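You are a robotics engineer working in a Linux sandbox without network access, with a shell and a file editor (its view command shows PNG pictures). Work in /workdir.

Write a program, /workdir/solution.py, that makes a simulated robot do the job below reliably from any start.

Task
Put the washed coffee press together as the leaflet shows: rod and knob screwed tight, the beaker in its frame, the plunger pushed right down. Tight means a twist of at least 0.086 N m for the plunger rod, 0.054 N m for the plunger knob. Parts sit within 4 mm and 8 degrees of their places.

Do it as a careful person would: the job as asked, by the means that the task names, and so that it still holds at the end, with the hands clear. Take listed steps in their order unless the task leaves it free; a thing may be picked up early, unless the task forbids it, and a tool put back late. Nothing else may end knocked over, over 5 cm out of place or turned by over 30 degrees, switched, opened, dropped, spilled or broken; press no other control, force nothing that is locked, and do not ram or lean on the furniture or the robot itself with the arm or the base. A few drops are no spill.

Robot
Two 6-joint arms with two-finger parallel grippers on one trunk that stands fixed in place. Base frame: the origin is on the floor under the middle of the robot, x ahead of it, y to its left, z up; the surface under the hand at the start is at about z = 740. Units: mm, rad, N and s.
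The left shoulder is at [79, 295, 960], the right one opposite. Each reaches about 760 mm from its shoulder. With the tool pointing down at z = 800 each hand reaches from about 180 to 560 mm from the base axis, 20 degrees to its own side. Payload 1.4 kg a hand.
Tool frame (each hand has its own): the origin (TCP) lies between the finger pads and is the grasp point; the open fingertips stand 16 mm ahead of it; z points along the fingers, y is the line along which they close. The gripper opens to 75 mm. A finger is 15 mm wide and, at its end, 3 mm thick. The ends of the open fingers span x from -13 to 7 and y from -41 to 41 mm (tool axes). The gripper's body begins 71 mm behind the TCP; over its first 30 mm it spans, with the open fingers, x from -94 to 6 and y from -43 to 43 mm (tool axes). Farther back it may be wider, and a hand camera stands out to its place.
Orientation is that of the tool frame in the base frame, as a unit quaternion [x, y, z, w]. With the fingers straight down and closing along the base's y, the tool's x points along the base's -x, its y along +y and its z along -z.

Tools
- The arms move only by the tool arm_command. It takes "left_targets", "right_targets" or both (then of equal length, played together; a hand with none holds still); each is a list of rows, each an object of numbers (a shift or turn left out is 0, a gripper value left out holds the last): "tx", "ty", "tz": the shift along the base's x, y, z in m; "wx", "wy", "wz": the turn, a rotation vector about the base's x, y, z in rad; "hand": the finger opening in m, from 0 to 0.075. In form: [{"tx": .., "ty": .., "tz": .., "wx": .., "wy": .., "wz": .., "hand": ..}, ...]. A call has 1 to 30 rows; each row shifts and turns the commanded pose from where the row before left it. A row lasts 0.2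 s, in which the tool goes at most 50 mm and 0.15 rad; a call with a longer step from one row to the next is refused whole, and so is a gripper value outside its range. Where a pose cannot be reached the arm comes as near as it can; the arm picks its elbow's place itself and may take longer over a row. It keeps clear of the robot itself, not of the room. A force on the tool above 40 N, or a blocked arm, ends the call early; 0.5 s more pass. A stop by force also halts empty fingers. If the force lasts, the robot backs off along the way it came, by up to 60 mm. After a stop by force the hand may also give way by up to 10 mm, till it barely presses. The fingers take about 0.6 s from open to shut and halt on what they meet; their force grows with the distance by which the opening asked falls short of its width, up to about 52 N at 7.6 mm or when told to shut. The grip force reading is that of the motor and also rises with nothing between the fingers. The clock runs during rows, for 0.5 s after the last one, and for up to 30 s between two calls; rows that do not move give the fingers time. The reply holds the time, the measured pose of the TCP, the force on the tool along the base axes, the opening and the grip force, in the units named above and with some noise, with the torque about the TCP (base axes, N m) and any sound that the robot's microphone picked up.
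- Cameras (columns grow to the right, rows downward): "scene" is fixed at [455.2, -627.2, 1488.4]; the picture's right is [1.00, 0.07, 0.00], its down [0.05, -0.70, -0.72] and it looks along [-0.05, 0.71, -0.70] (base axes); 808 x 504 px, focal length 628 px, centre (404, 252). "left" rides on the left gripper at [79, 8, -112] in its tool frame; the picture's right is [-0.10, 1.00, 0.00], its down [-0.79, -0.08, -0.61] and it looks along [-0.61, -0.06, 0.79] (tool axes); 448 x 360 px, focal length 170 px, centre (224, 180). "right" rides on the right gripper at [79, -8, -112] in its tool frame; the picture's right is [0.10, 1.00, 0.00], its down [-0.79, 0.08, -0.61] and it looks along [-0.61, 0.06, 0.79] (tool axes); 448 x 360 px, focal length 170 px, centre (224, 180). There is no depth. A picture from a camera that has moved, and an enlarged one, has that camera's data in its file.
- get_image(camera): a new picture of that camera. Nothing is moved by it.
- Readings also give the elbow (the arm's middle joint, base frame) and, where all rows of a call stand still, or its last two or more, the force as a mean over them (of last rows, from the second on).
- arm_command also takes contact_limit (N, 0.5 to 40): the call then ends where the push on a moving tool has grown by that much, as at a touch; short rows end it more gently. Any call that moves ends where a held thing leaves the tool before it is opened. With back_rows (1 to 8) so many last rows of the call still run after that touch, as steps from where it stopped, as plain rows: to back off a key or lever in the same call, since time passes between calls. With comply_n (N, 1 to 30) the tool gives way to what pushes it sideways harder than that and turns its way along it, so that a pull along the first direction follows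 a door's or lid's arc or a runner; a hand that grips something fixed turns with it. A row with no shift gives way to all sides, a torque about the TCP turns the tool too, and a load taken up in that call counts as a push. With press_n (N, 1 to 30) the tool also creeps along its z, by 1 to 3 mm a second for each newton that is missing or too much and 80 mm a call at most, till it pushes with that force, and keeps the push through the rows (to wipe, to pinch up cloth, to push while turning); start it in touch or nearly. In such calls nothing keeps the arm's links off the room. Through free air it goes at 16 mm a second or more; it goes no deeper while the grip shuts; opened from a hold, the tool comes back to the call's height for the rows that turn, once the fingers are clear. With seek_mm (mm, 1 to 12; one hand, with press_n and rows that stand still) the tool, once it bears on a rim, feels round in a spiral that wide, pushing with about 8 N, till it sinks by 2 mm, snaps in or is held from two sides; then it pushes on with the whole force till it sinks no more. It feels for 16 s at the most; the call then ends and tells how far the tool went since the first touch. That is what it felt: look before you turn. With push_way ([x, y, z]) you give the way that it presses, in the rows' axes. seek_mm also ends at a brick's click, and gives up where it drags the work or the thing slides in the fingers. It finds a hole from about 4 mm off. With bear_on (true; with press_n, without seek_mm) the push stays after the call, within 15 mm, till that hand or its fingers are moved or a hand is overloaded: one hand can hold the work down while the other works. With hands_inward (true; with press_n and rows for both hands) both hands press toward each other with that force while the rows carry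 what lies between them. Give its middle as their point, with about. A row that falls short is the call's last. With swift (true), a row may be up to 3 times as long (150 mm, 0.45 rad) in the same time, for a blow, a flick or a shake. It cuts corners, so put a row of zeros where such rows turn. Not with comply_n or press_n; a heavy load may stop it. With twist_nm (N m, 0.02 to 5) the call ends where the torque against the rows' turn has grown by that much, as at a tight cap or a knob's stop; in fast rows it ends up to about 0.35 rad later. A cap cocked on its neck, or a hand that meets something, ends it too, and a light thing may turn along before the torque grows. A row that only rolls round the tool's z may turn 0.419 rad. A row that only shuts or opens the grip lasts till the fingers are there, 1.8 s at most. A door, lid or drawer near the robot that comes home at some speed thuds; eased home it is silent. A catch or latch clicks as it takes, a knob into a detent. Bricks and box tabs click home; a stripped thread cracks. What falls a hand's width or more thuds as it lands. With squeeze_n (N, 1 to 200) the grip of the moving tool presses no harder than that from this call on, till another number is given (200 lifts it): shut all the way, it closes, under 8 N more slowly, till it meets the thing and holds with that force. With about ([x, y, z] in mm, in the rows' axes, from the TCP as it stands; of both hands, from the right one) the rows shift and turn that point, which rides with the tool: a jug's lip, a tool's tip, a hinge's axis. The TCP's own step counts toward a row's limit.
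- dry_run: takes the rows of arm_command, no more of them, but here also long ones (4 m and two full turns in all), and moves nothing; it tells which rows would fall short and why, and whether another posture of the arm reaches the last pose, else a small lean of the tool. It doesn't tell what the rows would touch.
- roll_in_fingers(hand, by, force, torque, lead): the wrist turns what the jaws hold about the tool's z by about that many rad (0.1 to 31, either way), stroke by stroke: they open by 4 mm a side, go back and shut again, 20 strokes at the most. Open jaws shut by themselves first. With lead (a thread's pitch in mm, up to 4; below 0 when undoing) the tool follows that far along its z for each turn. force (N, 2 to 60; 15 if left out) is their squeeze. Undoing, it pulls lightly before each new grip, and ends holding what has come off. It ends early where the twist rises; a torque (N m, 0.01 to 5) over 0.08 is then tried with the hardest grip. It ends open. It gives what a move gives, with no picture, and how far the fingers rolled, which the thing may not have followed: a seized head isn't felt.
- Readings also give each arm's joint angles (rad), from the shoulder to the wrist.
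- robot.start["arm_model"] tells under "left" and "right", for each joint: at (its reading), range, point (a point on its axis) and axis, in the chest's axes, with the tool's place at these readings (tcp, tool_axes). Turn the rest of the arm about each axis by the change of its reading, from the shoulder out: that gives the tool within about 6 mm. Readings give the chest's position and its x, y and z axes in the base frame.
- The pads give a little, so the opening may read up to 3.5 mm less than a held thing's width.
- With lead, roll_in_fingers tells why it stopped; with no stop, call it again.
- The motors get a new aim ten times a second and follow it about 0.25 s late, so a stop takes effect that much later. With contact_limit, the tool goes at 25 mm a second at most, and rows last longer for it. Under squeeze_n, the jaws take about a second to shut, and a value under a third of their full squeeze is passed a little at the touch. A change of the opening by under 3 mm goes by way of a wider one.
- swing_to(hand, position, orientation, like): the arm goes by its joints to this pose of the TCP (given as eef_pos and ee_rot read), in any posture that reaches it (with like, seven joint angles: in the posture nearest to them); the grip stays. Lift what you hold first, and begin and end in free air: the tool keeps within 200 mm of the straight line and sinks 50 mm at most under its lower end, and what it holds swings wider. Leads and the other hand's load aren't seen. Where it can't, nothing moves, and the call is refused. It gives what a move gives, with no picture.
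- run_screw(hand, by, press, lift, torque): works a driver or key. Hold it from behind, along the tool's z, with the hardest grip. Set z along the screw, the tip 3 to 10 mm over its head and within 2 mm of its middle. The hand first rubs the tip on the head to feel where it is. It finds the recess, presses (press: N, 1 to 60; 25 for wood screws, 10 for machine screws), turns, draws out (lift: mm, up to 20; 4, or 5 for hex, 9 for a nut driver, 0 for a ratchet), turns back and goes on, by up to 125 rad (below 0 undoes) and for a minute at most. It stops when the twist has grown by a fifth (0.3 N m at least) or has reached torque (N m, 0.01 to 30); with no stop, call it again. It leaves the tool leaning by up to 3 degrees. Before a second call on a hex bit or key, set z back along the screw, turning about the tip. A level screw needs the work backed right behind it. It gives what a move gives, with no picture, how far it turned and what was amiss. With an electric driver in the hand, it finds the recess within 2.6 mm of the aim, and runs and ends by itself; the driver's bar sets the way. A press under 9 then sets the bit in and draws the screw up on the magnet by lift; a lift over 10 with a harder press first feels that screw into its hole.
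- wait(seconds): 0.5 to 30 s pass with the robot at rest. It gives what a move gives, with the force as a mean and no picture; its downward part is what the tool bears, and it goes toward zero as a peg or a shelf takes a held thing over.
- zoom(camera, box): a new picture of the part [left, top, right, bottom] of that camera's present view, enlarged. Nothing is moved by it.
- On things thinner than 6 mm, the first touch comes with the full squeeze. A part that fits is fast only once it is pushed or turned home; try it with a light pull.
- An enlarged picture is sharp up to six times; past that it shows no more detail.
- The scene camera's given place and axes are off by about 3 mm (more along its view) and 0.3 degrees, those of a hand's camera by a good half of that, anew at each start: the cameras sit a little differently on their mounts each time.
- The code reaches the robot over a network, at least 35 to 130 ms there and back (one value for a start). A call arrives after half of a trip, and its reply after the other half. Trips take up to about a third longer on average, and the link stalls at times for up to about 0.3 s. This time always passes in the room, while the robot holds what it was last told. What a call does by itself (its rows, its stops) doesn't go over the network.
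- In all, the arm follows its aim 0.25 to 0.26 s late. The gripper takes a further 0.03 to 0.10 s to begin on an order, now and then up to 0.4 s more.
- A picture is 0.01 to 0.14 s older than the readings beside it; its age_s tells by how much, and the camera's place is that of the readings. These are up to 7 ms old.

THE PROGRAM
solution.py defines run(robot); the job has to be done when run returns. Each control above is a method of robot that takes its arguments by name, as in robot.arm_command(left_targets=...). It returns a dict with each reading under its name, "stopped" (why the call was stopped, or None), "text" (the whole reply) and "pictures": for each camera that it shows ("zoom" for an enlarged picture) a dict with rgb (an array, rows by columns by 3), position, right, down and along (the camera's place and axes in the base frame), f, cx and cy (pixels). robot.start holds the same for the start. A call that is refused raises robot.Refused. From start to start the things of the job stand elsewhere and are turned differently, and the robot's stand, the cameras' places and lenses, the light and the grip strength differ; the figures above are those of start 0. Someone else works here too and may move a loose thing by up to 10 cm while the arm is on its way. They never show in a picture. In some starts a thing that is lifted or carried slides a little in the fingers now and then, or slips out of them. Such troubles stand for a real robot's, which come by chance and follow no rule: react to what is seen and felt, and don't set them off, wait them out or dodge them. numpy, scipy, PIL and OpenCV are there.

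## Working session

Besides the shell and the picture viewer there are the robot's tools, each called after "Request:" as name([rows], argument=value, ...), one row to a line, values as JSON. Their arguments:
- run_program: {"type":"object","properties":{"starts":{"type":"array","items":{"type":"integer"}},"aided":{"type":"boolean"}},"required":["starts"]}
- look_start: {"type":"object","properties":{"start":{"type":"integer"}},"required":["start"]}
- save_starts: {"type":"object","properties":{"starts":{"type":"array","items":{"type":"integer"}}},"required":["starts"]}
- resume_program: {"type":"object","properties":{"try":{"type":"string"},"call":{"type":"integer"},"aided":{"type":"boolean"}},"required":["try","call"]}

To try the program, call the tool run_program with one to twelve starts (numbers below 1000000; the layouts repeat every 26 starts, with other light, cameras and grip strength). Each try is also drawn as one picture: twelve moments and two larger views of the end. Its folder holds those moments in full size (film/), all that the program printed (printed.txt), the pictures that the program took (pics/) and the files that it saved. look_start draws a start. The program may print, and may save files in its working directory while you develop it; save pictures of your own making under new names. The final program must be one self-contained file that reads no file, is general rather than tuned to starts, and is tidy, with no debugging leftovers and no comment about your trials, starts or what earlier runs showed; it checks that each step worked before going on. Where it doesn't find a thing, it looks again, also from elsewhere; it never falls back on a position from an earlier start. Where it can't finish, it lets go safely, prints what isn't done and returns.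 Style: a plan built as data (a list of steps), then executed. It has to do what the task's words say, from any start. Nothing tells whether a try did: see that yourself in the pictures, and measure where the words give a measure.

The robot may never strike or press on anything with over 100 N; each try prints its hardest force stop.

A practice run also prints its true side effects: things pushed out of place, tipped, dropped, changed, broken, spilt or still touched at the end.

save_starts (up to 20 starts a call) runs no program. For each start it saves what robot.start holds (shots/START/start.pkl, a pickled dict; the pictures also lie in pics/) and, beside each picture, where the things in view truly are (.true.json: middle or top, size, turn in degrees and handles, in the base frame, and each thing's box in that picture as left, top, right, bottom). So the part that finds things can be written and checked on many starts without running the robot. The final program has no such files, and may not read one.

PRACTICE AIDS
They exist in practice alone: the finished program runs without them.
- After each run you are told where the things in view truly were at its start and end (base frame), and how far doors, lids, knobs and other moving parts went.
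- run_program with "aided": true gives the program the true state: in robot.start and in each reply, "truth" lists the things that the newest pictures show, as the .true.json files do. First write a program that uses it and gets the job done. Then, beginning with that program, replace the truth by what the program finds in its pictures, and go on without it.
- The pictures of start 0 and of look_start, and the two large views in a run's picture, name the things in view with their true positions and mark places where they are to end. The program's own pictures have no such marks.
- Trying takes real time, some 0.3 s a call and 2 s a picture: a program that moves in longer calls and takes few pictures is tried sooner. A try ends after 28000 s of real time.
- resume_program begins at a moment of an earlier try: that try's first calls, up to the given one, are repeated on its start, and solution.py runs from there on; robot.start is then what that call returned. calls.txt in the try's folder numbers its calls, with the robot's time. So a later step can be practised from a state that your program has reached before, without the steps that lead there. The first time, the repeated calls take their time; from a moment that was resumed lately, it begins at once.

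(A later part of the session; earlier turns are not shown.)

```bash
cd /workdir; cat src/d_belief.py src/e_arm.py
```

```text
# ---------------------------------------------------------------- what the robot believes

class Belief:
    """One Kalman filter over the errors of both arms and the poses of all things."""

    def __init__(self):
        self.mean, self.covariance = np.zeros(0), np.zeros((0, 0))

    def add(self, deviation, mean=0.0):
        index = slice(len(self.mean), len(self.mean) + len(deviation))
        self.mean = np.pad(self.mean, (0, len(deviation)))
        self.covariance = np.pad(self.covariance, (0, len(deviation)))
        self.reset(index, mean, deviation)
        return index

    def reset(self, index, mean, deviation, like=None):
        """Sets a block anew; like is the Jacobian of what it is derived from."""
        rows = np.zeros_like(self.covariance[index]) if like is None else like @ self.covariance
        self.mean[index], self.covariance[index], self.covariance[:, index] = mean, rows, rows.T
        self.covariance[index, index] = 0 if like is None else rows @ like.T
        self.loosen(index, deviation)

    def loosen(self, index, deviation):
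        self.covariance[index, index] += np.diag(np.square(deviation))

    def fade(self, index, keep, deviation):
        self.mean[index] *= keep
        self.covariance[index] *= keep
        self.covariance[:, index] *= keep
        self.loosen(index, np.sqrt(1 - keep ** 2) * np.asarray(deviation))

    def surprise(self, model, noise):
        """How many deviations a measurement lies from what is expected."""
        residual, jacobian = model()
        return np.sqrt(residual @ np.linalg.solve(jacobian @ self.covariance @ jacobian.T + noise, residual))

    def update(self, model, noise):
        """Takes in a measurement; model gives its residual and Jacobian at the present mean."""
        prior = self.mean
        for _ in range(3):
            residual, jacobian = model()
            gain = np.linalg.solve(jacobian @ self.covariance @ jacobian.T + noise, jacobian @ self.covariance).T
            self.mean = prior + gain @ (residual + jacobian @ (self.mean - prior))
        rest = np.eye(len(prior)) - gain @ jacobian
        self.covariance = rest @ self.covariance @ rest.T + gain @ noise @ gain.T


def spread(across, up, lean):
    """Deviations of a pose."""
    return np.array([across, across, up, lean, lean, lean])


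class Thing:
    """A part, or a stack of parts on one axis, that stands in the room or rides in a hand."""

    def __init__(self, belief, name):
        self.belief, self.name, self.shape = belief, name, SHAPES[name]
        self.parts = {name: 0.0}
        self.index, self.axes = belief.add(np.ones(6)), np.eye(3)
        self.holder, self.known, self.merit = None, False, 0.0
        self.rest, self.fallen, self.handle = self.shape.rest, False, None
        self.base, self.level, self.origin = None, 0.0, None

    @property
    def stack(self):
        return [(SHAPES[name], foot) for name, foot in self.parts.items()]

    @property
    def face(self):
        """The widest shape, by which the thing is recognised, and the height of its foot."""
        return max(self.stack, key=lambda entry: entry[0].radius)

    @property
    def local(self):
        """The pose in the frame of the hand that holds it, else in the room."""
        state = self.belief.mean[self.index]
        return frame(state[:3], turn(state[3:]) @ self.axes)

    @property
    def pose(self):
        return self.holder.tool @ self.local if self.holder else self.local

    @property
    def foot(self):
        return self.pose[:3, 3]

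    @property
    def axis(self):
        return self.pose[:3, 2]

    @property
    def height(self):
        return max(foot + shape.height for shape, foot in self.stack)

    def point(self, height):
        return self.foot + self.axis * height

    def put(self, local, deviation, holder=None, like=None):
        self.axes, self.holder, self.known = local[:3, :3], holder, True
        self.belief.reset(self.index, np.r_[local[:3, 3], 0, 0, 0], deviation, like)

    def stand(self, place, deviation, guide=None):
        """Takes it to stand upright on its support, about at a place that is known from the thing guide."""
        like = guide and guide.jacobian() * spread(1, 0, 0)[:, None]
        up, lean = (3 + self.rest, 0.04) if self.fallen else (0.2, 0.003)
        self.put(frame([*place[:2], TABLE + self.rest]), spread(deviation, up, lean), like=like)

    def mount(self, base, level, doubt):
        """Takes it to sit on the axis of a standing thing, about at a level, and to be measured on its own."""
        base.parts = {name: foot for name, foot in base.parts.items() if name not in self.parts}
        self.put(base.pose @ frame(Z * level), spread(0.25, doubt, 0.01), like=base.jacobian())
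        self.base, self.level = base, level

    def merge(self, level):
        """Makes it a part of the thing that it sits on."""
        self.base.parts.update({name: level + foot for name, foot in self.parts.items()})
        self.known, self.level = False, level

    def jacobian(self):
        result = self.holder.jacobian(self.foot) if self.holder else np.zeros((6, len(self.belief.mean)))
        result[:, self.index] = np.kron(np.eye(2), self.holder.tool[:3, :3] if self.holder else np.eye(3))
        return result

    def columns(self):
        """Upright cylinders (x, y, radius, top) that enclose it."""
        return [(*self.foot[:2], shape.radius, self.foot[2] + foot + shape.height) for shape, foot in self.stack]

    def handle_columns(self):
        """Upright cylinders that enclose the frame's handle, or every place where it may be."""
        if self.name != "frame":
            return []
        if self.handle is None:
            return [(*self.foot[:2], 84, self.foot[2] + 107)]
        return [(*(self.foot + self.handle * out)[:2], 8, self.foot[2] + top) for out, top in ((48, 99), (60, 107), (73, 101))]

    def balls(self):
        """Balls (x, y, z, radius), in its own frame, that roughly cover it."""
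        result = []
        for shape, foot in self.stack:
            rim = [] if shape.radius < 15 else np.arange(8) * np.pi / 4
            for height in np.linspace(0, shape.height, int(1.5 + shape.height / 25)):
                result.append((0, 0, foot + height, min(shape.radius, 8)))
                result += [(shape.radius * np.cos(a) * .85, shape.radius * np.sin(a) * .85, foot + height, 6) for a in rim]
        return np.array(result)


# ---------------------------------------------------------------- moving an arm

OPEN = 75.0
STIFFNESS = np.array([80, 80, 80, 10, 10, 10])
GEAR_FRICTION = np.array([0, 1.9, 1.9, 0, 0, 0]) / 1000
PLAY = np.array([2.5, 2, 2, 2.5, 2.5, 4]) / 1000
LINK_BALLS = ((1, 0, 0, 100, 45), (1, 0, 0, 180, 45), (1, 0, 0, 264, 55), (2, -60, 0, 60, 45), (2, -60, 0, 130, 36),
              (2, -60, 0, 190, 36), (2, -60, 0, 245, 38), (3, -65, 0, 73, 44), (4, 0, 0, 0, 38))
HAND_BALLS = ((-44, 0, -125, 35), (-15, 24, -86, 27), (-15, -24, -86, 27), (-72, 24, -86, 27), (-72, -24, -86, 27),
              (30, 0, -135, 14), (58, 0, -132, 14), (84, 0, -124, 25))
FINGER_BALLS = ((0, 2, 11, 6), (-4, 4, 0, 10), (-10, 7, -17, 15), (-13, 11, -38, 18), (-38, 11, -36, 18),
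                (-14, 13, -56, 18), (-45, 13, -56, 18), (-74, 13, -56, 18))


class Arm:
    """One arm: where its tool truly is, and how to move it in spite of soft, sticking joints."""

    def __init__(self, robot, side, belief):
        self.robot, self.side, self.belief = robot, side, belief
        self.outward = 1 if side == "left" else -1
        self.base = np.array(robot.start["chest position"]) + [60, 300 * self.outward, 0.2]
        self.home = solve(self.base, pointing([290, 300 * self.outward, 1030], 0, 0.35))
        self.offset = belief.add(np.full(6, 0.03))
        self.gain = belief.add(np.full(6, 0.015))
        self.sag = belief.add([1e-5, 0.002, 0.002, 0.008, 0.008, 1e-5], [0, 0.001, 0.001, 0.008, 0.008, 0])
        self.play = belief.add(PLAY)
        self.mount = belief.add(spread(1.8, 1.8, 0.003))
        self.drag = np.array([[8, 7.5, 4.5, 17, 19, 16], [-7, -11.5, -11.5, -20, -18, -16]]) / 1000
        self.kick = np.array([[14, 27, 22, 21, 20, 20], [14, 32, 28, 21, 20, 20]]) / 1000
        self.held, self.angles = None, None
        self.take(robot.start)
        self.aim = self.angles
        picture = robot.start["pictures"][side]
        self.lens = inv(Posture(self.base, self.angles).tool) @ camera_pose(picture)
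        self.focal, self.size = picture["f"], np.array(picture["rgb"].shape[1::-1])
        self.tone = wood_tone(picture["rgb"])

    def take(self, reply):
        """Takes the readings of a reply; the tool's position refines the rounded joint angles."""
        angles = np.delete(reply[self.side + "_joint angles"], 2) - [0, 0, 0, 0, np.pi / 2, 0]
        angles = angles * np.where([1, 0, 0, 0, 1, 1], -self.outward, 1)
        posture = Posture(self.base, angles)
        jacobian = posture.jacobian(posture.tool[:3, 3])[:3]
        miss = reply[self.side + "_eef_pos"] - posture.tool[:3, 3]
        self.note(angles + np.linalg.solve(jacobian.T @ jacobian + 300 ** 2 * np.eye(6), jacobian.T @ miss))
        self.opening, self.twist = reply[self.side + "_opening"], reply[self.side + "_moment"][2]
        self.support = reply[self.side + "_wrist_force"][2]

    def note(self, angles):
        if self.angles is not None:
            travel = abs(angles - self.angles).max()
            self.belief.fade(self.play, np.exp(-travel / 0.1 - 0.05 * min(1, travel / 0.005)), PLAY)
        self.angles, self.torque = angles, Posture(self.base, angles).weight()

    # ---- the true pose

    def terms(self, angles, torque):
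        """The errors of the joint readings: each is a block of the belief times a factor."""
        return (self.offset, 1), (self.play, 1), (self.gain, angles - [0, .4, 1.6, .8, 0, 0]), (self.sag, torque)

    def error(self, angles, torque):
        return sum(self.belief.mean[index] * factor for index, factor in self.terms(angles, torque))

    @property
    def true_angles(self):
        return self.angles + self.error(self.angles, self.torque)

    @property
    def posture(self):
        return Posture(self.base, self.true_angles)

    @property
    def tool(self):
        return self.posture.tool

    @property
    def eye(self):
        return self.tool @ moved(self.lens, self.belief.mean[self.mount])

    def jacobian(self, point, of_camera=False):
        """How a point on the hand, or one fixed to its camera, moves with the belief."""
        result, posture = np.zeros((6, len(self.belief.mean))), self.posture
        for index, factor in self.terms(self.angles, self.torque):
            result[:, index] = posture.jacobian(point) * factor
        if of_camera:
            axes = posture.tool[:3, :3]
            result[:, self.mount] = np.block([[axes, np.cross(axes.T, point - self.eye[:3, 3]).T], [0 * axes, axes]])
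        return result

    def reading_for(self, true_angles):
        angles = true_angles - self.error(self.angles, self.torque)
        for _ in range(2):
            angles = true_angles - self.error(angles, Posture(self.base, angles).weight())
        return angles

    def solve(self, tool, margin=0.0):
        """True joint angles for a tool pose, or None where the joints cannot give it."""
        angles = solve(self.base, tool)
        if angles is None:
            return None
        reading = angles - self.belief.mean[self.offset]
        return angles if np.all((reading > LOWEST + margin) & (reading < HIGHEST - margin)) else None

    def balls(self, true_angles, opening):
        """Balls (x, y, z, radius) that cover the links and the hand, and others that cover the fingers."""
        posture = Posture(self.base, true_angles)
        links = [(*apply(posture.frames[link], centre), radius) for link, *centre, radius in LINK_BALLS]
        hand, fingers = np.array(HAND_BALLS, float), np.array(FINGER_BALLS) + [0, opening / 2, 0, 0]
        fingers = np.vstack([fingers, fingers * [1, -1, 1, 1]])
        for balls in (hand, fingers):
            balls[:, :3] = apply(posture.tool, balls[:, :3])
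        return np.vstack([links, hand]), fingers, posture.tool

    # ---- commands

    def command(self, rows, **options):
        reply = self.robot.arm_command(**{self.side + "_targets": rows}, **options)
        self.take(reply)
        if reply["stopped"] or "out of reach" in reply["text"]:
            self.aim = self.angles
            raise Trouble(f"the {self.side} arm {reply['stopped'] or 'fell short'}")

    def send(self, aims, swift=False):
        """Leads the motors through joint aims, a row or more for each."""
        rows, last = [], Posture(self.base, self.aim).tool
        for aim in aims:
            whole = difference(Posture(self.base, aim).tool, last)
            count = int(max(norm(whole[:3]) / 45, norm(whole[3:]) / 0.14) / (3 if swift else 1)) + 1
            for between in np.linspace(self.aim, aim, count + 1)[1:]:
                pose = Posture(self.base, between).tool
                step = difference(pose, last) / [1000, 1000, 1000, 1, 1, 1]
                rows.append(dict(zip(("tx", "ty", "tz", "wx", "wy", "wz"), step.tolist())))
                last = pose
            self.aim = aim
        for first in range(0, len(rows), 30):
            self.command(rows[first:first + 30], swift=swift)

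    def grip(self, opening, force=200):
        """Sets the fingers and waits for them."""
        self.command([{"hand": opening / 1000}] + [{"tx": 0.0}] * (0 if opening else 2), squeeze_n=force)

    def bearing(self, angles, push=0.0):
        """How far the aims must lie from the joints to bear the load and to push down with a force."""
        posture = Posture(self.base, angles)
        weight = 9.81 * sum(shape.mass for shape, _ in self.held.stack) if self.held else 0
        return posture.jacobian(posture.tool[:3, 3])[2] * (weight - push) / 1000 / STIFFNESS

    def rest(self, push=0.0):
        """Aims that leave the joints where they are."""
        return self.angles + self.drag.mean(0) + self.bearing(self.angles, push)

    def leads(self, path, push=0.0):
        """Aims for a path of true joint angles; each leads its joint by its friction, which grows with its load."""
        aims, last, lead = [], self.angles, self.drag.mean(0)
        for angles, force in zip(map(self.reading_for, path), np.broadcast_to(push, len(path))):
            step, last = angles - last, angles
            forth, back = self.drag + np.outer([1, -1], GEAR_FRICTION * abs(Posture(self.base, angles).weight()))
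            lead = np.where(step > 2e-4, forth, np.where(step < -2e-4, back, lead))
            aims.append(angles + lead + self.bearing(angles, force))
        return aims

    def follow(self, path, push=0.0, touch=False, swift=False):
        """Goes through true joint angles and comes to rest at the last.

        Unless it is meant to touch, it learns from what it fell short, or finds that something is in the way.
        """
        aims, end, run = self.leads(path, push), self.reading_for(path[-1]), np.zeros(6)
        for step in np.diff([self.true_angles, *path], axis=0):
            run = np.where(run * step < 0, 0, run) + step
        self.send(aims + [aims[-1]] * 2 + [end + self.drag.mean(0) + self.bearing(end, np.max(push))], swift)
        if touch:
            return
        if norm(difference(Posture(self.base, path[-1]).tool, self.tool)[:3]) > 18:
            raise Trouble(f"something is in the way of the {self.side} arm")
        miss = np.clip(end - self.angles, -0.02, 0.02) * (abs(run) > 0.015)
        self.drag += miss * (0.15 + 0.3 * np.array([run > 0, run < 0]))

    def line(self, start, goal, pace=12.0):
        """True joint angles along the straight line between two tool poses, or None out of reach."""
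        step = difference(goal, start)
        count = int(max(norm(step[:3]) / pace, norm(step[3:]) / 0.1)) + 2
        path = [self.solve(moved(start, step * share), -0.06) for share in np.linspace(0, 1, count + 1)[1:]]
        return None if any(angles is None for angles in path) else path

    def swing(self, tool, centre):
        """How far to the left of the way from the shoulder to centre a tool pose heads."""
        return (heading(tool) - np.arctan2(*(centre - self.base)[1::-1]) + np.pi) % (2 * np.pi) - np.pi

    def swung(self, tool, centre, swing):
        """A tool pose turned to a swing, about the upright through centre."""
        return spun(tool, centre, Z * (swing - self.swing(tool, centre)))

    def arc(self, tool, centre, *swings, pace=0.22):
        """True joint angles that take a tool pose from the present swing through others, as far as they reach."""
        ends = [self.swing(self.tool, centre), *swings]
        path = [self.solve(self.swung(tool, centre, swing), -0.06) for first, last in zip(ends, ends[1:])
                for swing in np.linspace(first, last, int(abs(last - first) / pace) + 3)[1:]]
        return [angles for angles in path if angles is not None] or [self.true_angles]

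    def glide(self, goal, pace=12.0, **options):
        path = self.line(self.tool, goal, pace)
        if path is None:
            raise Trouble(f"the {self.side} arm cannot reach its goal")
        self.follow(path, **options)

    def anchor(self):
        """Gives the aims anew as a pose, since rows only ever shift them."""
        self.aim = self.rest()
        pose = Posture(self.base, self.aim).tool
        self.take(self.robot.swing_to(hand=self.side, position=pose[:3, 3].tolist(),
                                      orientation=Rotation.from_matrix(pose[:3, :3]).as_quat().tolist()))

    def nudge(self, step):
        """Turns joints by a few mrad with one short pulse, and learns how hard they stick."""
        before, way = self.angles, np.sign(step) * (abs(step) > 3e-4)
        index = (way < 0).astype(int), np.arange(6)
        size = np.minimum(abs(step), 0.012)
        self.send([self.rest() + way * (self.kick[index] + size / 0.35), self.rest()])
        short = size - (self.angles - before) * way
        self.kick[index] += abs(way) * np.clip(1.5 * short, -0.005, 0.004)

    def trim(self, point, goal, free, tolerance):
        """Brings a point of the hand onto the line through goal along free, chiefly with the wrist."""
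        local, across = apply(inv(self.tool), point), np.eye(3) - np.outer(free, free) / (free @ free)
        for _ in range(6):
            point = apply(self.tool, local)
            miss = across @ (goal - point)
            if norm(miss) < tolerance:
                return
            ease = np.array([0, 0, .08, 1, 1, 0])
            jacobian = across @ self.posture.jacobian(point)[:3] * ease
            self.nudge(ease * np.linalg.solve(jacobian.T @ jacobian + np.eye(6), jacobian.T @ miss))

    def reach(self, goal, tolerance=1.5):
        """Glides to a tool pose and works off what the joints fell short."""
        for again in range(4):
            self.glide(goal)
            miss = goal[:3, 3] - self.tool[:3, 3]
            if abs(miss @ goal[:3, 2]) < tolerance and norm(miss) < 5:
                break
            if again and norm(miss) > 9:
                raise Trouble(f"the {self.side} arm falls short of its goal")
        self.trim(self.tool[:3, 3], goal[:3, 3], goal[:3, 2], tolerance / 2)

    def descend(self, point, depth):
        """Takes a point of the hand down by a turn of the shoulder alone; the other joints stick, which makes the way true."""
        shoulder = np.eye(6)[1] / -self.posture.jacobian(point)[2, 1]
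        self.follow([self.true_angles + shoulder * down for down in np.linspace(0, depth, 9)[1:]], touch=True)

    def wiggle(self, centre, push):
        """Twists the tool to and fro about the upright through centre while it pushes down."""
        now = self.swing(self.tool, centre)
        self.follow(self.arc(self.tool, centre, now + 0.3, now - 0.3, now, pace=0.11), push, touch=True)
```

```bash
cd /workdir; cat src/f_scene.py src/g_plan.py
```

```text
# ---------------------------------------------------------------- keeping track of the things

TILES = ([20, 0, 244, 180], [204, 0, 428, 180])
HANDLE = ((48, 88), (56, 97), (66, 98), (73, 88), (75, 72), (75, 56))
REGION = np.array([[200, -480], [740, 480]])
CELLS = np.moveaxis(np.mgrid[140:740:6, -480:480:6, TABLE:TABLE + 1][..., 0], 0, -1)


class Scene:
    """Both arms, the things on the table, and the ways of looking at them."""

    def __init__(self, robot):
        self.robot, self.belief = robot, Belief()
        self.arms = [Arm(robot, side, self.belief) for side in ("left", "right")]
        self.things = {name: Thing(self.belief, name) for name in SHAPES}
        self.fixtures, self.wood = [], np.zeros(CELLS.shape[:2])

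    def other(self, arm):
        return self.arms[arm is self.arms[0]]

    def standing(self, but=()):
        return [thing for thing in self.things.values() if thing.known and not thing.holder and thing not in but]

    def snap(self, arm, box):
        picture = self.robot.zoom(camera=arm.side, box=[float(edge) for edge in box])["pictures"]["zoom"]
        return View(picture, arm.eye, arm.tone)

    def cover(self, thing):
        """A function that tells which points the hands or the other things hide from an eye."""
        hands = [(arm.opening, inv(arm.tool)) for arm in self.arms]
        others = [([(a, b, foot + low, foot + high) for shape, foot in other.stack for a, b, low, high in shape.solids],
                   inv(other.pose)) for other in self.things.values() if other.known and other is not thing]

        def hidden(points, eye):
            return np.any([hidden_by_hand(opening, apply(back, points), apply(back, eye)) for opening, back in hands]
                          + [hidden_by_solids(solids, apply(back, points), apply(back, eye), 0.4) for solids, back in others], 0)
        return hidden

    def doubt(self, arm, thing):
        """The covariance of a thing's pose against an arm's camera, and its deviation across the view."""
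        jacobian = thing.jacobian() - arm.jacobian(thing.foot, of_camera=True)
        covariance = jacobian @ self.belief.covariance @ jacobian.T
        middle = thing.point(thing.height / 2)
        ray = unit(middle - arm.eye[:3, 3])
        across = (np.eye(3) - np.outer(ray, ray)) @ np.c_[np.eye(3), np.cross(np.eye(3), middle - thing.foot).T]
        return covariance, np.sqrt(np.linalg.eigvalsh(across @ covariance @ across.T).max())

    def accept(self, arm, eye, thing, fit, limit=4.5):
        """Takes a fit, made from the camera pose eye, into the belief unless it is too far from what is expected."""
        middle = np.average(fit.points, axis=0, weights=fit.weights)
        ray, lean = middle - eye[:3, 3], 0.006 + 0.8 / max(np.ptp(fit.points @ fit.pose[:3, 2]), 25)
        flaws = np.c_[0.008 * np.r_[ray, 0, 0, 0], np.eye(6, 3) * (0.08 + 0.0004 * norm(ray)),
                      lean * np.r_[np.cross(np.eye(3), fit.pose[:3, 3] - middle).T, np.eye(3)],
                      np.r_[0, 0, 0, fit.pose[:3, 2]]]
        into = np.kron(np.eye(2), eye[:3, :3].T)
        noise, seen = into @ (fit.covariance + flaws @ flaws.T) @ into.T, inv(eye) @ fit.pose

        def model():
            jacobian = thing.jacobian() - arm.jacobian(thing.foot, of_camera=True)
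            return difference(seen, inv(arm.eye) @ thing.pose), np.kron(np.eye(2), arm.eye[:3, :3].T) @ jacobian

        if self.belief.surprise(model, noise) > limit:
            return False
        self.belief.update(model, noise)
        return True

    def track(self, arm, view, thing):
        """Measures a thing near the pose in which it is expected; tells whether it is there."""
        view.pose = arm.eye
        covariance, across = self.doubt(arm, thing)
        covariance = 4 * covariance + np.diag(spread(0.5, 0.5, 0.005) ** 2)
        hidden = self.cover(thing)
        fits = [view.fit(thing.stack, thing.pose, covariance, np.clip(2.5 * across, 0.8, 3), hidden)]
        if across > 1.5 or not fits[0] or fits[0].quality < 0.5:
            fits += [view.fit(thing.stack, frame(shift) @ thing.pose, covariance, 1.4, hidden)
                     for shift in view.shifts(thing.stack, thing.pose, across + 1, hidden, 2)]
        fits = sorted(filter(None, fits), key=lambda fit: -fit.quality)
        enough = np.interp(across, [3, 8], [0.32, 0.5])
        return any(self.accept(arm, view.pose, thing, fit) for fit in fits if fit.quality > max(enough, 0.8 * fits[0].quality))

    def refit(self, arm, view, thing):
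        """Searches a view for the other hand's load, which may have slid and turned between the pads."""
        tool, hidden = thing.holder.tool, self.cover(thing)
        poses = [frame(-Z * drop) @ spun(thing.pose, tool[:3, 3], tool[:3, 1] * tilt)
                 for drop, tilt in product(np.arange(0, thing.height / 5, 14), np.linspace(-0.24, 0.24, 7))]
        fits = [view.fit(thing.stack, frame(shift) @ pose, np.diag(spread(6, 6, 0.05) ** 2), 2, hidden)
                for pose in poses for shift in view.shifts(thing.stack, pose, 5, hidden, 1)]
        fit = max(filter(None, fits), key=lambda fit: fit.quality, default=None)
        if not fit or fit.quality < 0.75 * thing.shape.quality:
            return False
        self.belief.loosen(thing.index, difference(inv(tool) @ fit.pose, thing.local) * [1, 0, 1, 0, 1, 0])
        return self.accept(arm, view.pose, thing, fit)

    def search(self, view, thing, roam):
        """Likely poses of a standing thing in a view, within roam of its place, as (merit, fit)."""
        low, high = REGION
        if thing.known:
            low, high = np.maximum(low, thing.foot[:2] - roam), np.minimum(high, thing.foot[:2] + roam)
        hidden = self.cover(thing)
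        shape, rise = thing.face
        for likeness, place in view.candidates(shape, TABLE + thing.rest + rise, low, high, 3):
            place = place - Z * rise
            ray = place + Z * thing.height / 2 - view.eye
            fits = [view.fit(thing.stack, frame(place + ray * depth), np.diag(spread(20, 20, 0.03) ** 2), 3.5, hidden)
                    for depth in (0, -0.06, 0.06)]
            fit = max(filter(None, fits), key=lambda fit: fit.quality, default=None)
            if fit and fit.quality > 0.38:
                yield min(likeness, 1) * min(fit.quality / thing.shape.quality, 1.05), fit

    def spot(self, arm, view, things, roam=np.inf):
        """Searches a view for things, the best matches first, and gives those that it found.

        Each sighting adds to a thing's merit; a match elsewhere counts only if it has more merit than that.
        """
        view.pose, found = arm.eye, []
        finds = [(merit - 0.2 * (thing.name == "beaker"), merit, thing, fit)
                 for thing in things for merit, fit in self.search(view, thing, roam) if merit > 0.68]
        for _, merit, thing, fit in sorted(finds, key=lambda find: -find[0]):
            place = apply(arm.eye @ inv(view.pose), fit.pose[:3, 3])
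            rivals = [other for other in self.standing([thing]) if not (thing.fallen or other.fallen)
                      and norm((other.foot - place)[:2]) < 0.8 * (other.shape.radius + thing.shape.radius)]
            if thing in found or any(other in found or other.merit > merit for other in rivals):
                continue
            if thing.known and self.accept(arm, view.pose, thing, fit):
                thing.merit += merit
            elif merit > thing.merit and self.adopt(arm, view.pose, thing, fit, place):
                thing.merit = merit
            else:
                continue
            found.append(thing)
            for other in rivals:
                other.known, other.merit = False, 0.0
        return found

    def adopt(self, arm, eye, thing, fit, place):
        """Takes a fit as a thing's new place, if the thing can stand there at the size that it shows."""
        before = self.belief.mean.copy(), self.belief.covariance.copy(), thing.axes, thing.known
        thing.stand(place, 60)
        if self.accept(arm, eye, thing, fit):
            thing.handle = None
            return True
        self.belief.mean, self.belief.covariance, thing.axes, thing.known = before
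        return False

    def find_handle(self, view):
        """Finds which way the frame's black handle points, if the view shows it."""
        holder = self.things["frame"]
        angles = np.linspace(0, 2 * np.pi, 120, endpoint=False)
        headings = np.c_[np.cos(angles), np.sin(angles), 0 * angles]
        points = holder.foot + np.array([headings * out + Z * up for out, up in HANDLE]).transpose(1, 0, 2)
        seen = ~self.cover(holder)(points.reshape(-1, 3), view.eye).reshape(points.shape[:2])
        score = (view.sample(view.dark, view.project(points)) * seen).mean(1)
        score = (score + np.roll(score, 1) + np.roll(score, -1)) / 3
        if score.max() > 0.6:
            holder.handle = headings[score.argmax()]

    def note_wood(self, view):
        """Lets a view vote for the cells of the table's plane that it shows as wood, and against the others."""
        pixels = view.project(CELLS)
        self.wood += (view.sample(view.inside, pixels) > 0.99) * np.where(view.sample(view.grey, pixels) < 0.1, 1, -3)

    def table(self):
        """The outline of as much of the table as has been seen."""
        return cv2.convexHull(np.float32(CELLS[cv2.erode(np.uint8(self.wood > 0), np.ones((3, 3))) > 0, :2]))

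    def window(self, arm, things, margin, near=None, span=45):
        """The part of an arm's picture that shows the things, or what of them is within span of the point near."""
        back, low, high = inv(arm.eye), [], []
        for thing in things:
            balls = thing.balls()
            if near is not None:
                distance = norm(apply(thing.pose, balls[:, :3]) - near, axis=1)
                balls = balls[distance < max(span, distance.min() + 28)]
            local = apply(back @ thing.pose, balls[:, :3])
            depth = np.maximum(local[:, 2:], 20)
            pixels = arm.size / 2 + arm.focal * local[:, :2] / depth
            room = arm.focal * (balls[:, 3:] + margin + 2 * self.doubt(arm, thing)[1]) / depth * 1.2
            low.append((pixels - room).min(0))
            high.append((pixels + room).max(0))
        low, high = np.clip(np.min(low, 0), 0, arm.size), np.clip(np.max(high, 0), 0, arm.size)
        half = arm.size / 2 * np.clip(((high - low) / arm.size).max(), 1 / 6, 1)
        centre = np.clip((low + high) / 2, half, arm.size - half)
        return np.r_[centre - half, centre + half]

    def look(self, arm, *things, **part):
        """Measures things in one enlarged picture; tells for each whether it was seen."""
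        view = self.snap(arm, self.window(arm, things, 3, **part))

        def search(thing):
            if thing.holder:
                return thing.holder is not arm and self.refit(arm, view, thing)
            return self.doubt(arm, thing)[1] > 2 and bool(self.spot(arm, view, [thing], 25))
        return [self.track(arm, view, thing) or search(thing) for thing in things]

    def orient(self, arm, target):
        """Lets a camera that has just come measure the whole of a target and the things round it."""
        around = [thing for thing in self.standing() if norm(thing.foot - target.foot) < 170]
        view = self.snap(arm, self.window(arm, around if self.doubt(arm, target)[1] > 3 else [target], 0))
        for thing in sorted(around, key=lambda thing: -thing.shape.quality):
            self.track(arm, view, thing)


# ---------------------------------------------------------------- choosing poses and ways

def gap_to_columns(balls, columns):
    if not len(columns) or not len(balls):
        return np.inf
    out = norm(balls[:, None, :2] - columns[:, :2], axis=2) - columns[:, 2]
    up = balls[:, 2:3] - columns[:, 3]
    return (np.hypot(np.maximum(out, 0), np.maximum(up, 0)) + np.minimum(np.maximum(out, up), 0) - balls[:, 3:]).min()


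def lifted(tool, height, back=0.0):
    """A tool pose raised, and drawn back against its heading."""
    return frame(Z * height - back * np.cross(tool[:3, 1], Z)) @ tool


class Planner(Scene):
    """Finds poses and ways that keep the arms clear of the things and of each other."""

    def gauge(self, arm, opening, touching=(), load=None, alone=False, sink=0.0):
        """A function that gives an arm's least clearance at true joint angles.

        The fingers and the load (a thing and its pose in the hand) may meet the things in touching, and then
        the table and the fixtures too. With alone, the other arm is taken to be out of the way; with sink, to be
        about to come down that far.
        """
        others = [column for thing in self.standing(touching) for column in thing.columns()]
        near = [column for thing in touching if not thing.holder for column in thing.columns()]
        handles = [column for thing in self.standing() for column in thing.handle_columns()]
        loose = others + ([] if touching else self.fixtures)
        for_links, for_fingers = np.array(others + near + handles + self.fixtures), np.array(loose + handles)
        for_load = np.array(loose + [column for thing in self.standing(touching) for column in thing.handle_columns()])
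        other = self.other(arm)
        facing = np.vstack(other.balls(other.home if alone else other.true_angles, other.opening)[:2])
        if other.held and not alone:
            facing = np.vstack([facing, np.c_[apply(other.held.pose, other.held.balls()[:, :3]), other.held.balls()[:, 3]]])
        if sink:
            facing = np.vstack([facing, facing - [0, 0, sink, 0]])
        carried = np.c_[apply(load[1], load[0].balls()[:, :3]), load[0].balls()[:, 3]] if load else np.zeros((0, 4))

        def gap(angles):
            links, fingers, tool = arm.balls(angles, opening)
            cargo = np.c_[apply(tool, carried[:, :3]), carried[:, 3]]
            both = np.vstack([links, fingers, cargo])
            low = links if touching else both
            x, y, z, radius = both[6:].T
            trunk = np.minimum(np.maximum(x - 110, z - 1030), np.hypot(x, y) - 100) - radius
            apart = norm(both[:, None, :3] - facing[:, :3], axis=2) - both[:, 3:] - facing[:, 3]
            return min(gap_to_columns(links, for_links), gap_to_columns(fingers, for_fingers), gap_to_columns(cargo, for_load),
                       (low[:, 2] - low[:, 3]).min() - TABLE, trunk.min(), apart.min() - 10)
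        return gap

    @staticmethod
    def strain(angles):
        """How awkward joint angles are."""
        return (0.3 * angles[5] ** 2 + angles[4] ** 2 + 2 * max(0, 1.1 - angles[2]) ** 2
                + 4 * max(0, abs(angles[3]) - 1.15) ** 2)

    def stance(self, arm, tool, centre, gap, shifts):
        """The best turn of a tool pose about the upright through centre, as (cost, pose); no pose if none fits.

        The pose must also fit when it is lifted and drawn back by each of the shifts.
        """
        best = np.inf, None
        for swing in np.linspace(-1.5, 1.5, 21):
            pose = arm.swung(tool, centre, swing)
            path = [arm.solve(lifted(pose, *shift), 0.05) for shift in [(0, 0), *shifts]]
            if any(angles is None for angles in path) or max(map(self.strain, path)) > best[0]:
                continue
            room = min(map(gap, path))
            cost = max(map(self.strain, path)) + 12 / max(room, 1)
            if room > 3 and cost < best[0]:
                best = cost, pose
        return best

    @staticmethod
    def sweep(arm, tool, centre, gap, swing):
        """The swings, leftmost and rightmost, to which a tool pose can turn from a swing and keep clear."""
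        ends = []
        for step in (0.2, -0.2):
            end = swing
            while abs(end + step) < 1.65:
                angles = arm.solve(arm.swung(tool, centre, end + step), 0.06)
                if angles is None or angles[2] < 0.8 or gap(angles) < 8:
                    break
                end += step
            ends.append(end)
        return ends

    @staticmethod
    def raised(arm, pose, height):
        """The pose lifted to a height, and drawn towards the shoulder as far as it must be to be reached."""
        pose = lifted(pose, max(0, height - pose[2, 3]))
        inward = unit((arm.base - pose[:3, 3]) * [1, 1, 0])
        for shift in range(0, 200, 10):
            for lean in (0, 0.15, 0.3):
                nearer = moved(pose, np.r_[inward * shift, np.cross(Z, inward) * lean * (shift > 0)])
                if arm.solve(nearer, 0.03) is not None:
                    return nearer
        return pose

    @staticmethod
    def exits(arm, angles, gap):
        """The three roomiest short ways, as true joint angles, that lead out of a tight place."""
        found, height = [], Posture(arm.base, angles).tool[2, 3]
        for step in product((-.5, -.25, 0, .25, .5), *[(-.2, 0, .2)] * 3, [0], [0]):
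            way = np.linspace(angles, angles + step, 9)
            if np.all((way[-1] > LOWEST) & (way[-1] < HIGHEST)) and Posture(arm.base, way[-1]).tool[2, 3] > height - 30:
                rooms = np.array([gap(between) for between in way])
                if rooms.min() > min(rooms[0], 8) - 3:
                    found.append((min(rooms[1:].min(), 20) + min(rooms[-1], 60) / 3 - 5 * norm(step), list(way)))
        return [way for _, way in sorted(found, key=lambda option: -option[0])[:3]]

    def bridge(self, arm, first, last, gap):
        """True joint angles that lead up, across and down from the first to the last, or None."""
        ends = [Posture(arm.base, angles).tool for angles in (first, last)]
        floor, best = min(gap(first), gap(last), 15) - 4, (8, None)
        for height in (0, 860, 910, 960, 1010, 1060, 1110) if arm.held else (930, 980, 1030, 1080, 1120, 0):
            up, down = (arm.line(pose, self.raised(arm, pose, height), 25) for pose in ends)
            if up is None or down is None:
                continue
            count = int(max(abs(down[-1] - up[-1]) / [.06, .06, .07, .1, .1, .12])) + 2
            across = list(np.linspace(up[-1], down[-1], count + 1)[1:])
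            room = min(map(gap, across))
            if room > best[0] and min(map(gap, up + down)) > floor:
                best = room, up + across + down[-2::-1]
                if room > 35:
                    break
        return best[1]

    def route(self, arm, goal):
        """True joint angles that lead clear of everything to a tool pose, or None."""
        gap = self.gauge(arm, arm.opening, load=arm.held and (arm.held, arm.held.local))
        end = arm.solve(goal, -0.06)
        if end is None:
            return None

        def ends():
            yield [arm.true_angles], [end]
            outs, backs = ([[angles], *self.exits(arm, angles, gap)] for angles in (arm.true_angles, end))
            yield from islice(product(outs, backs), 1, None)

        for out, back in ends():
            between = self.bridge(arm, out[-1], back[-1], gap)
            if between:
                return out[1:] + between + back[::-1]

    def travel(self, arm, goal):
        path = self.route(arm, goal)
        if path is None:
            self.retire(self.other(arm))
            path = self.route(arm, goal)
        if path is None:
            raise Trouble(f"no free way for the {arm.side} arm")
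        arm.follow(path)
        arm.anchor()

    def retire(self, arm):
        """Takes an arm back to its own side."""
        if abs(arm.true_angles - arm.home).max() > 0.15:
            path = self.route(arm, Posture(arm.base, arm.home).tool)
            if path is None:
                raise Trouble(f"no free way back for the {arm.side} arm")
            arm.follow(path)

    def lookout(self, arm, points, things, across=None, tilts=(0.55, 0.75, 0.95, 1.15, 1.3)):
        """A tool pose from which an arm's camera sees points on the things, if it can be at right angles to across."""
        centre, other = points.mean(0), self.other(arm)
        gap, back = self.gauge(arm, arm.opening, sink=45), inv(other.tool)
        solids = [([x, y, 0], [(0, radius, 0, top)]) for thing in self.standing(things) for x, y, radius, top in
                  thing.columns() + thing.handle_columns()]
        radial, best = np.arctan2(*(centre - arm.base)[1::-1]), (np.inf, None)
        for swing, tilt, distance in product(np.linspace(-1.2, 1.2, 13), tilts, (200, 240, 290, 350)):
            axes = pointing(centre, radial + swing, tilt)[:3, :3]
            sight = axes @ unit(Z - 0.1 * X)
            eye = centre - sight * distance
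            pose = frame(eye - axes @ arm.lens[:3, 3], axes)
            angles = arm.solve(pose, 0.05)
            if angles is None:
                continue
            cost = distance / 200 + 0.3 * self.strain(angles) + 4 * (tilt - 0.8) ** 2
            if across is not None:
                cost += 3 * (unit(sight[:2]) @ unit(across[:2])) ** 2
            if cost < best[0]:
                hidden = [hidden_by_hand(other.opening, apply(back, points), apply(back, eye))]
                hidden += [hidden_by_solids(solid, points - origin, eye - origin, 3) for origin, solid in solids]
                room = gap(angles)
                cost += 4 * np.any(hidden, 0).mean() + 15 / max(room, 1)
                if room > 20 and cost < best[0]:
                    best = cost, pose
        if best[1] is None:
            raise Trouble(f"the {arm.side} camera finds no place to look from")
        return best[1]

    def free_place(self, thing):
        """A place among the parts that is roomy, well in from the table's edge and near both arms."""
        others = self.standing([thing])
        columns = np.array([column for other in others for column in other.columns() + other.handle_columns()] + self.fixtures)
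        table, among = self.table(), cv2.convexHull(np.float32([other.foot[:2] for other in self.standing()]))
        grid = [place for place in product(range(250, 600, 8), range(-300, 301, 8)) if cv2.pointPolygonTest(among, place, True) > -50]
        places = np.array([thing.foot[:2], *grid])
        inland = np.array([cv2.pointPolygonTest(table, tuple(place), True) for place in places])
        gaps = norm(places[:, None] - columns[:, :2], axis=2) - columns[:, 2]
        crowding = np.maximum(np.where(columns[:, 3] > TABLE + 50, 100, 60) - gaps, 0).max(1)
        reach = np.array([norm(places - arm.base[:2], axis=1) for arm in self.arms]).max(0)
        cost = norm(np.maximum([crowding / 20, (reach - 440) / 30, (65 - inland) / 12], 0), axis=0) ** 2 + 100 * (gaps.min(1) < 42)
        cost[0] -= 0.7
        return np.r_[places[cost.argmin()], TABLE]
```

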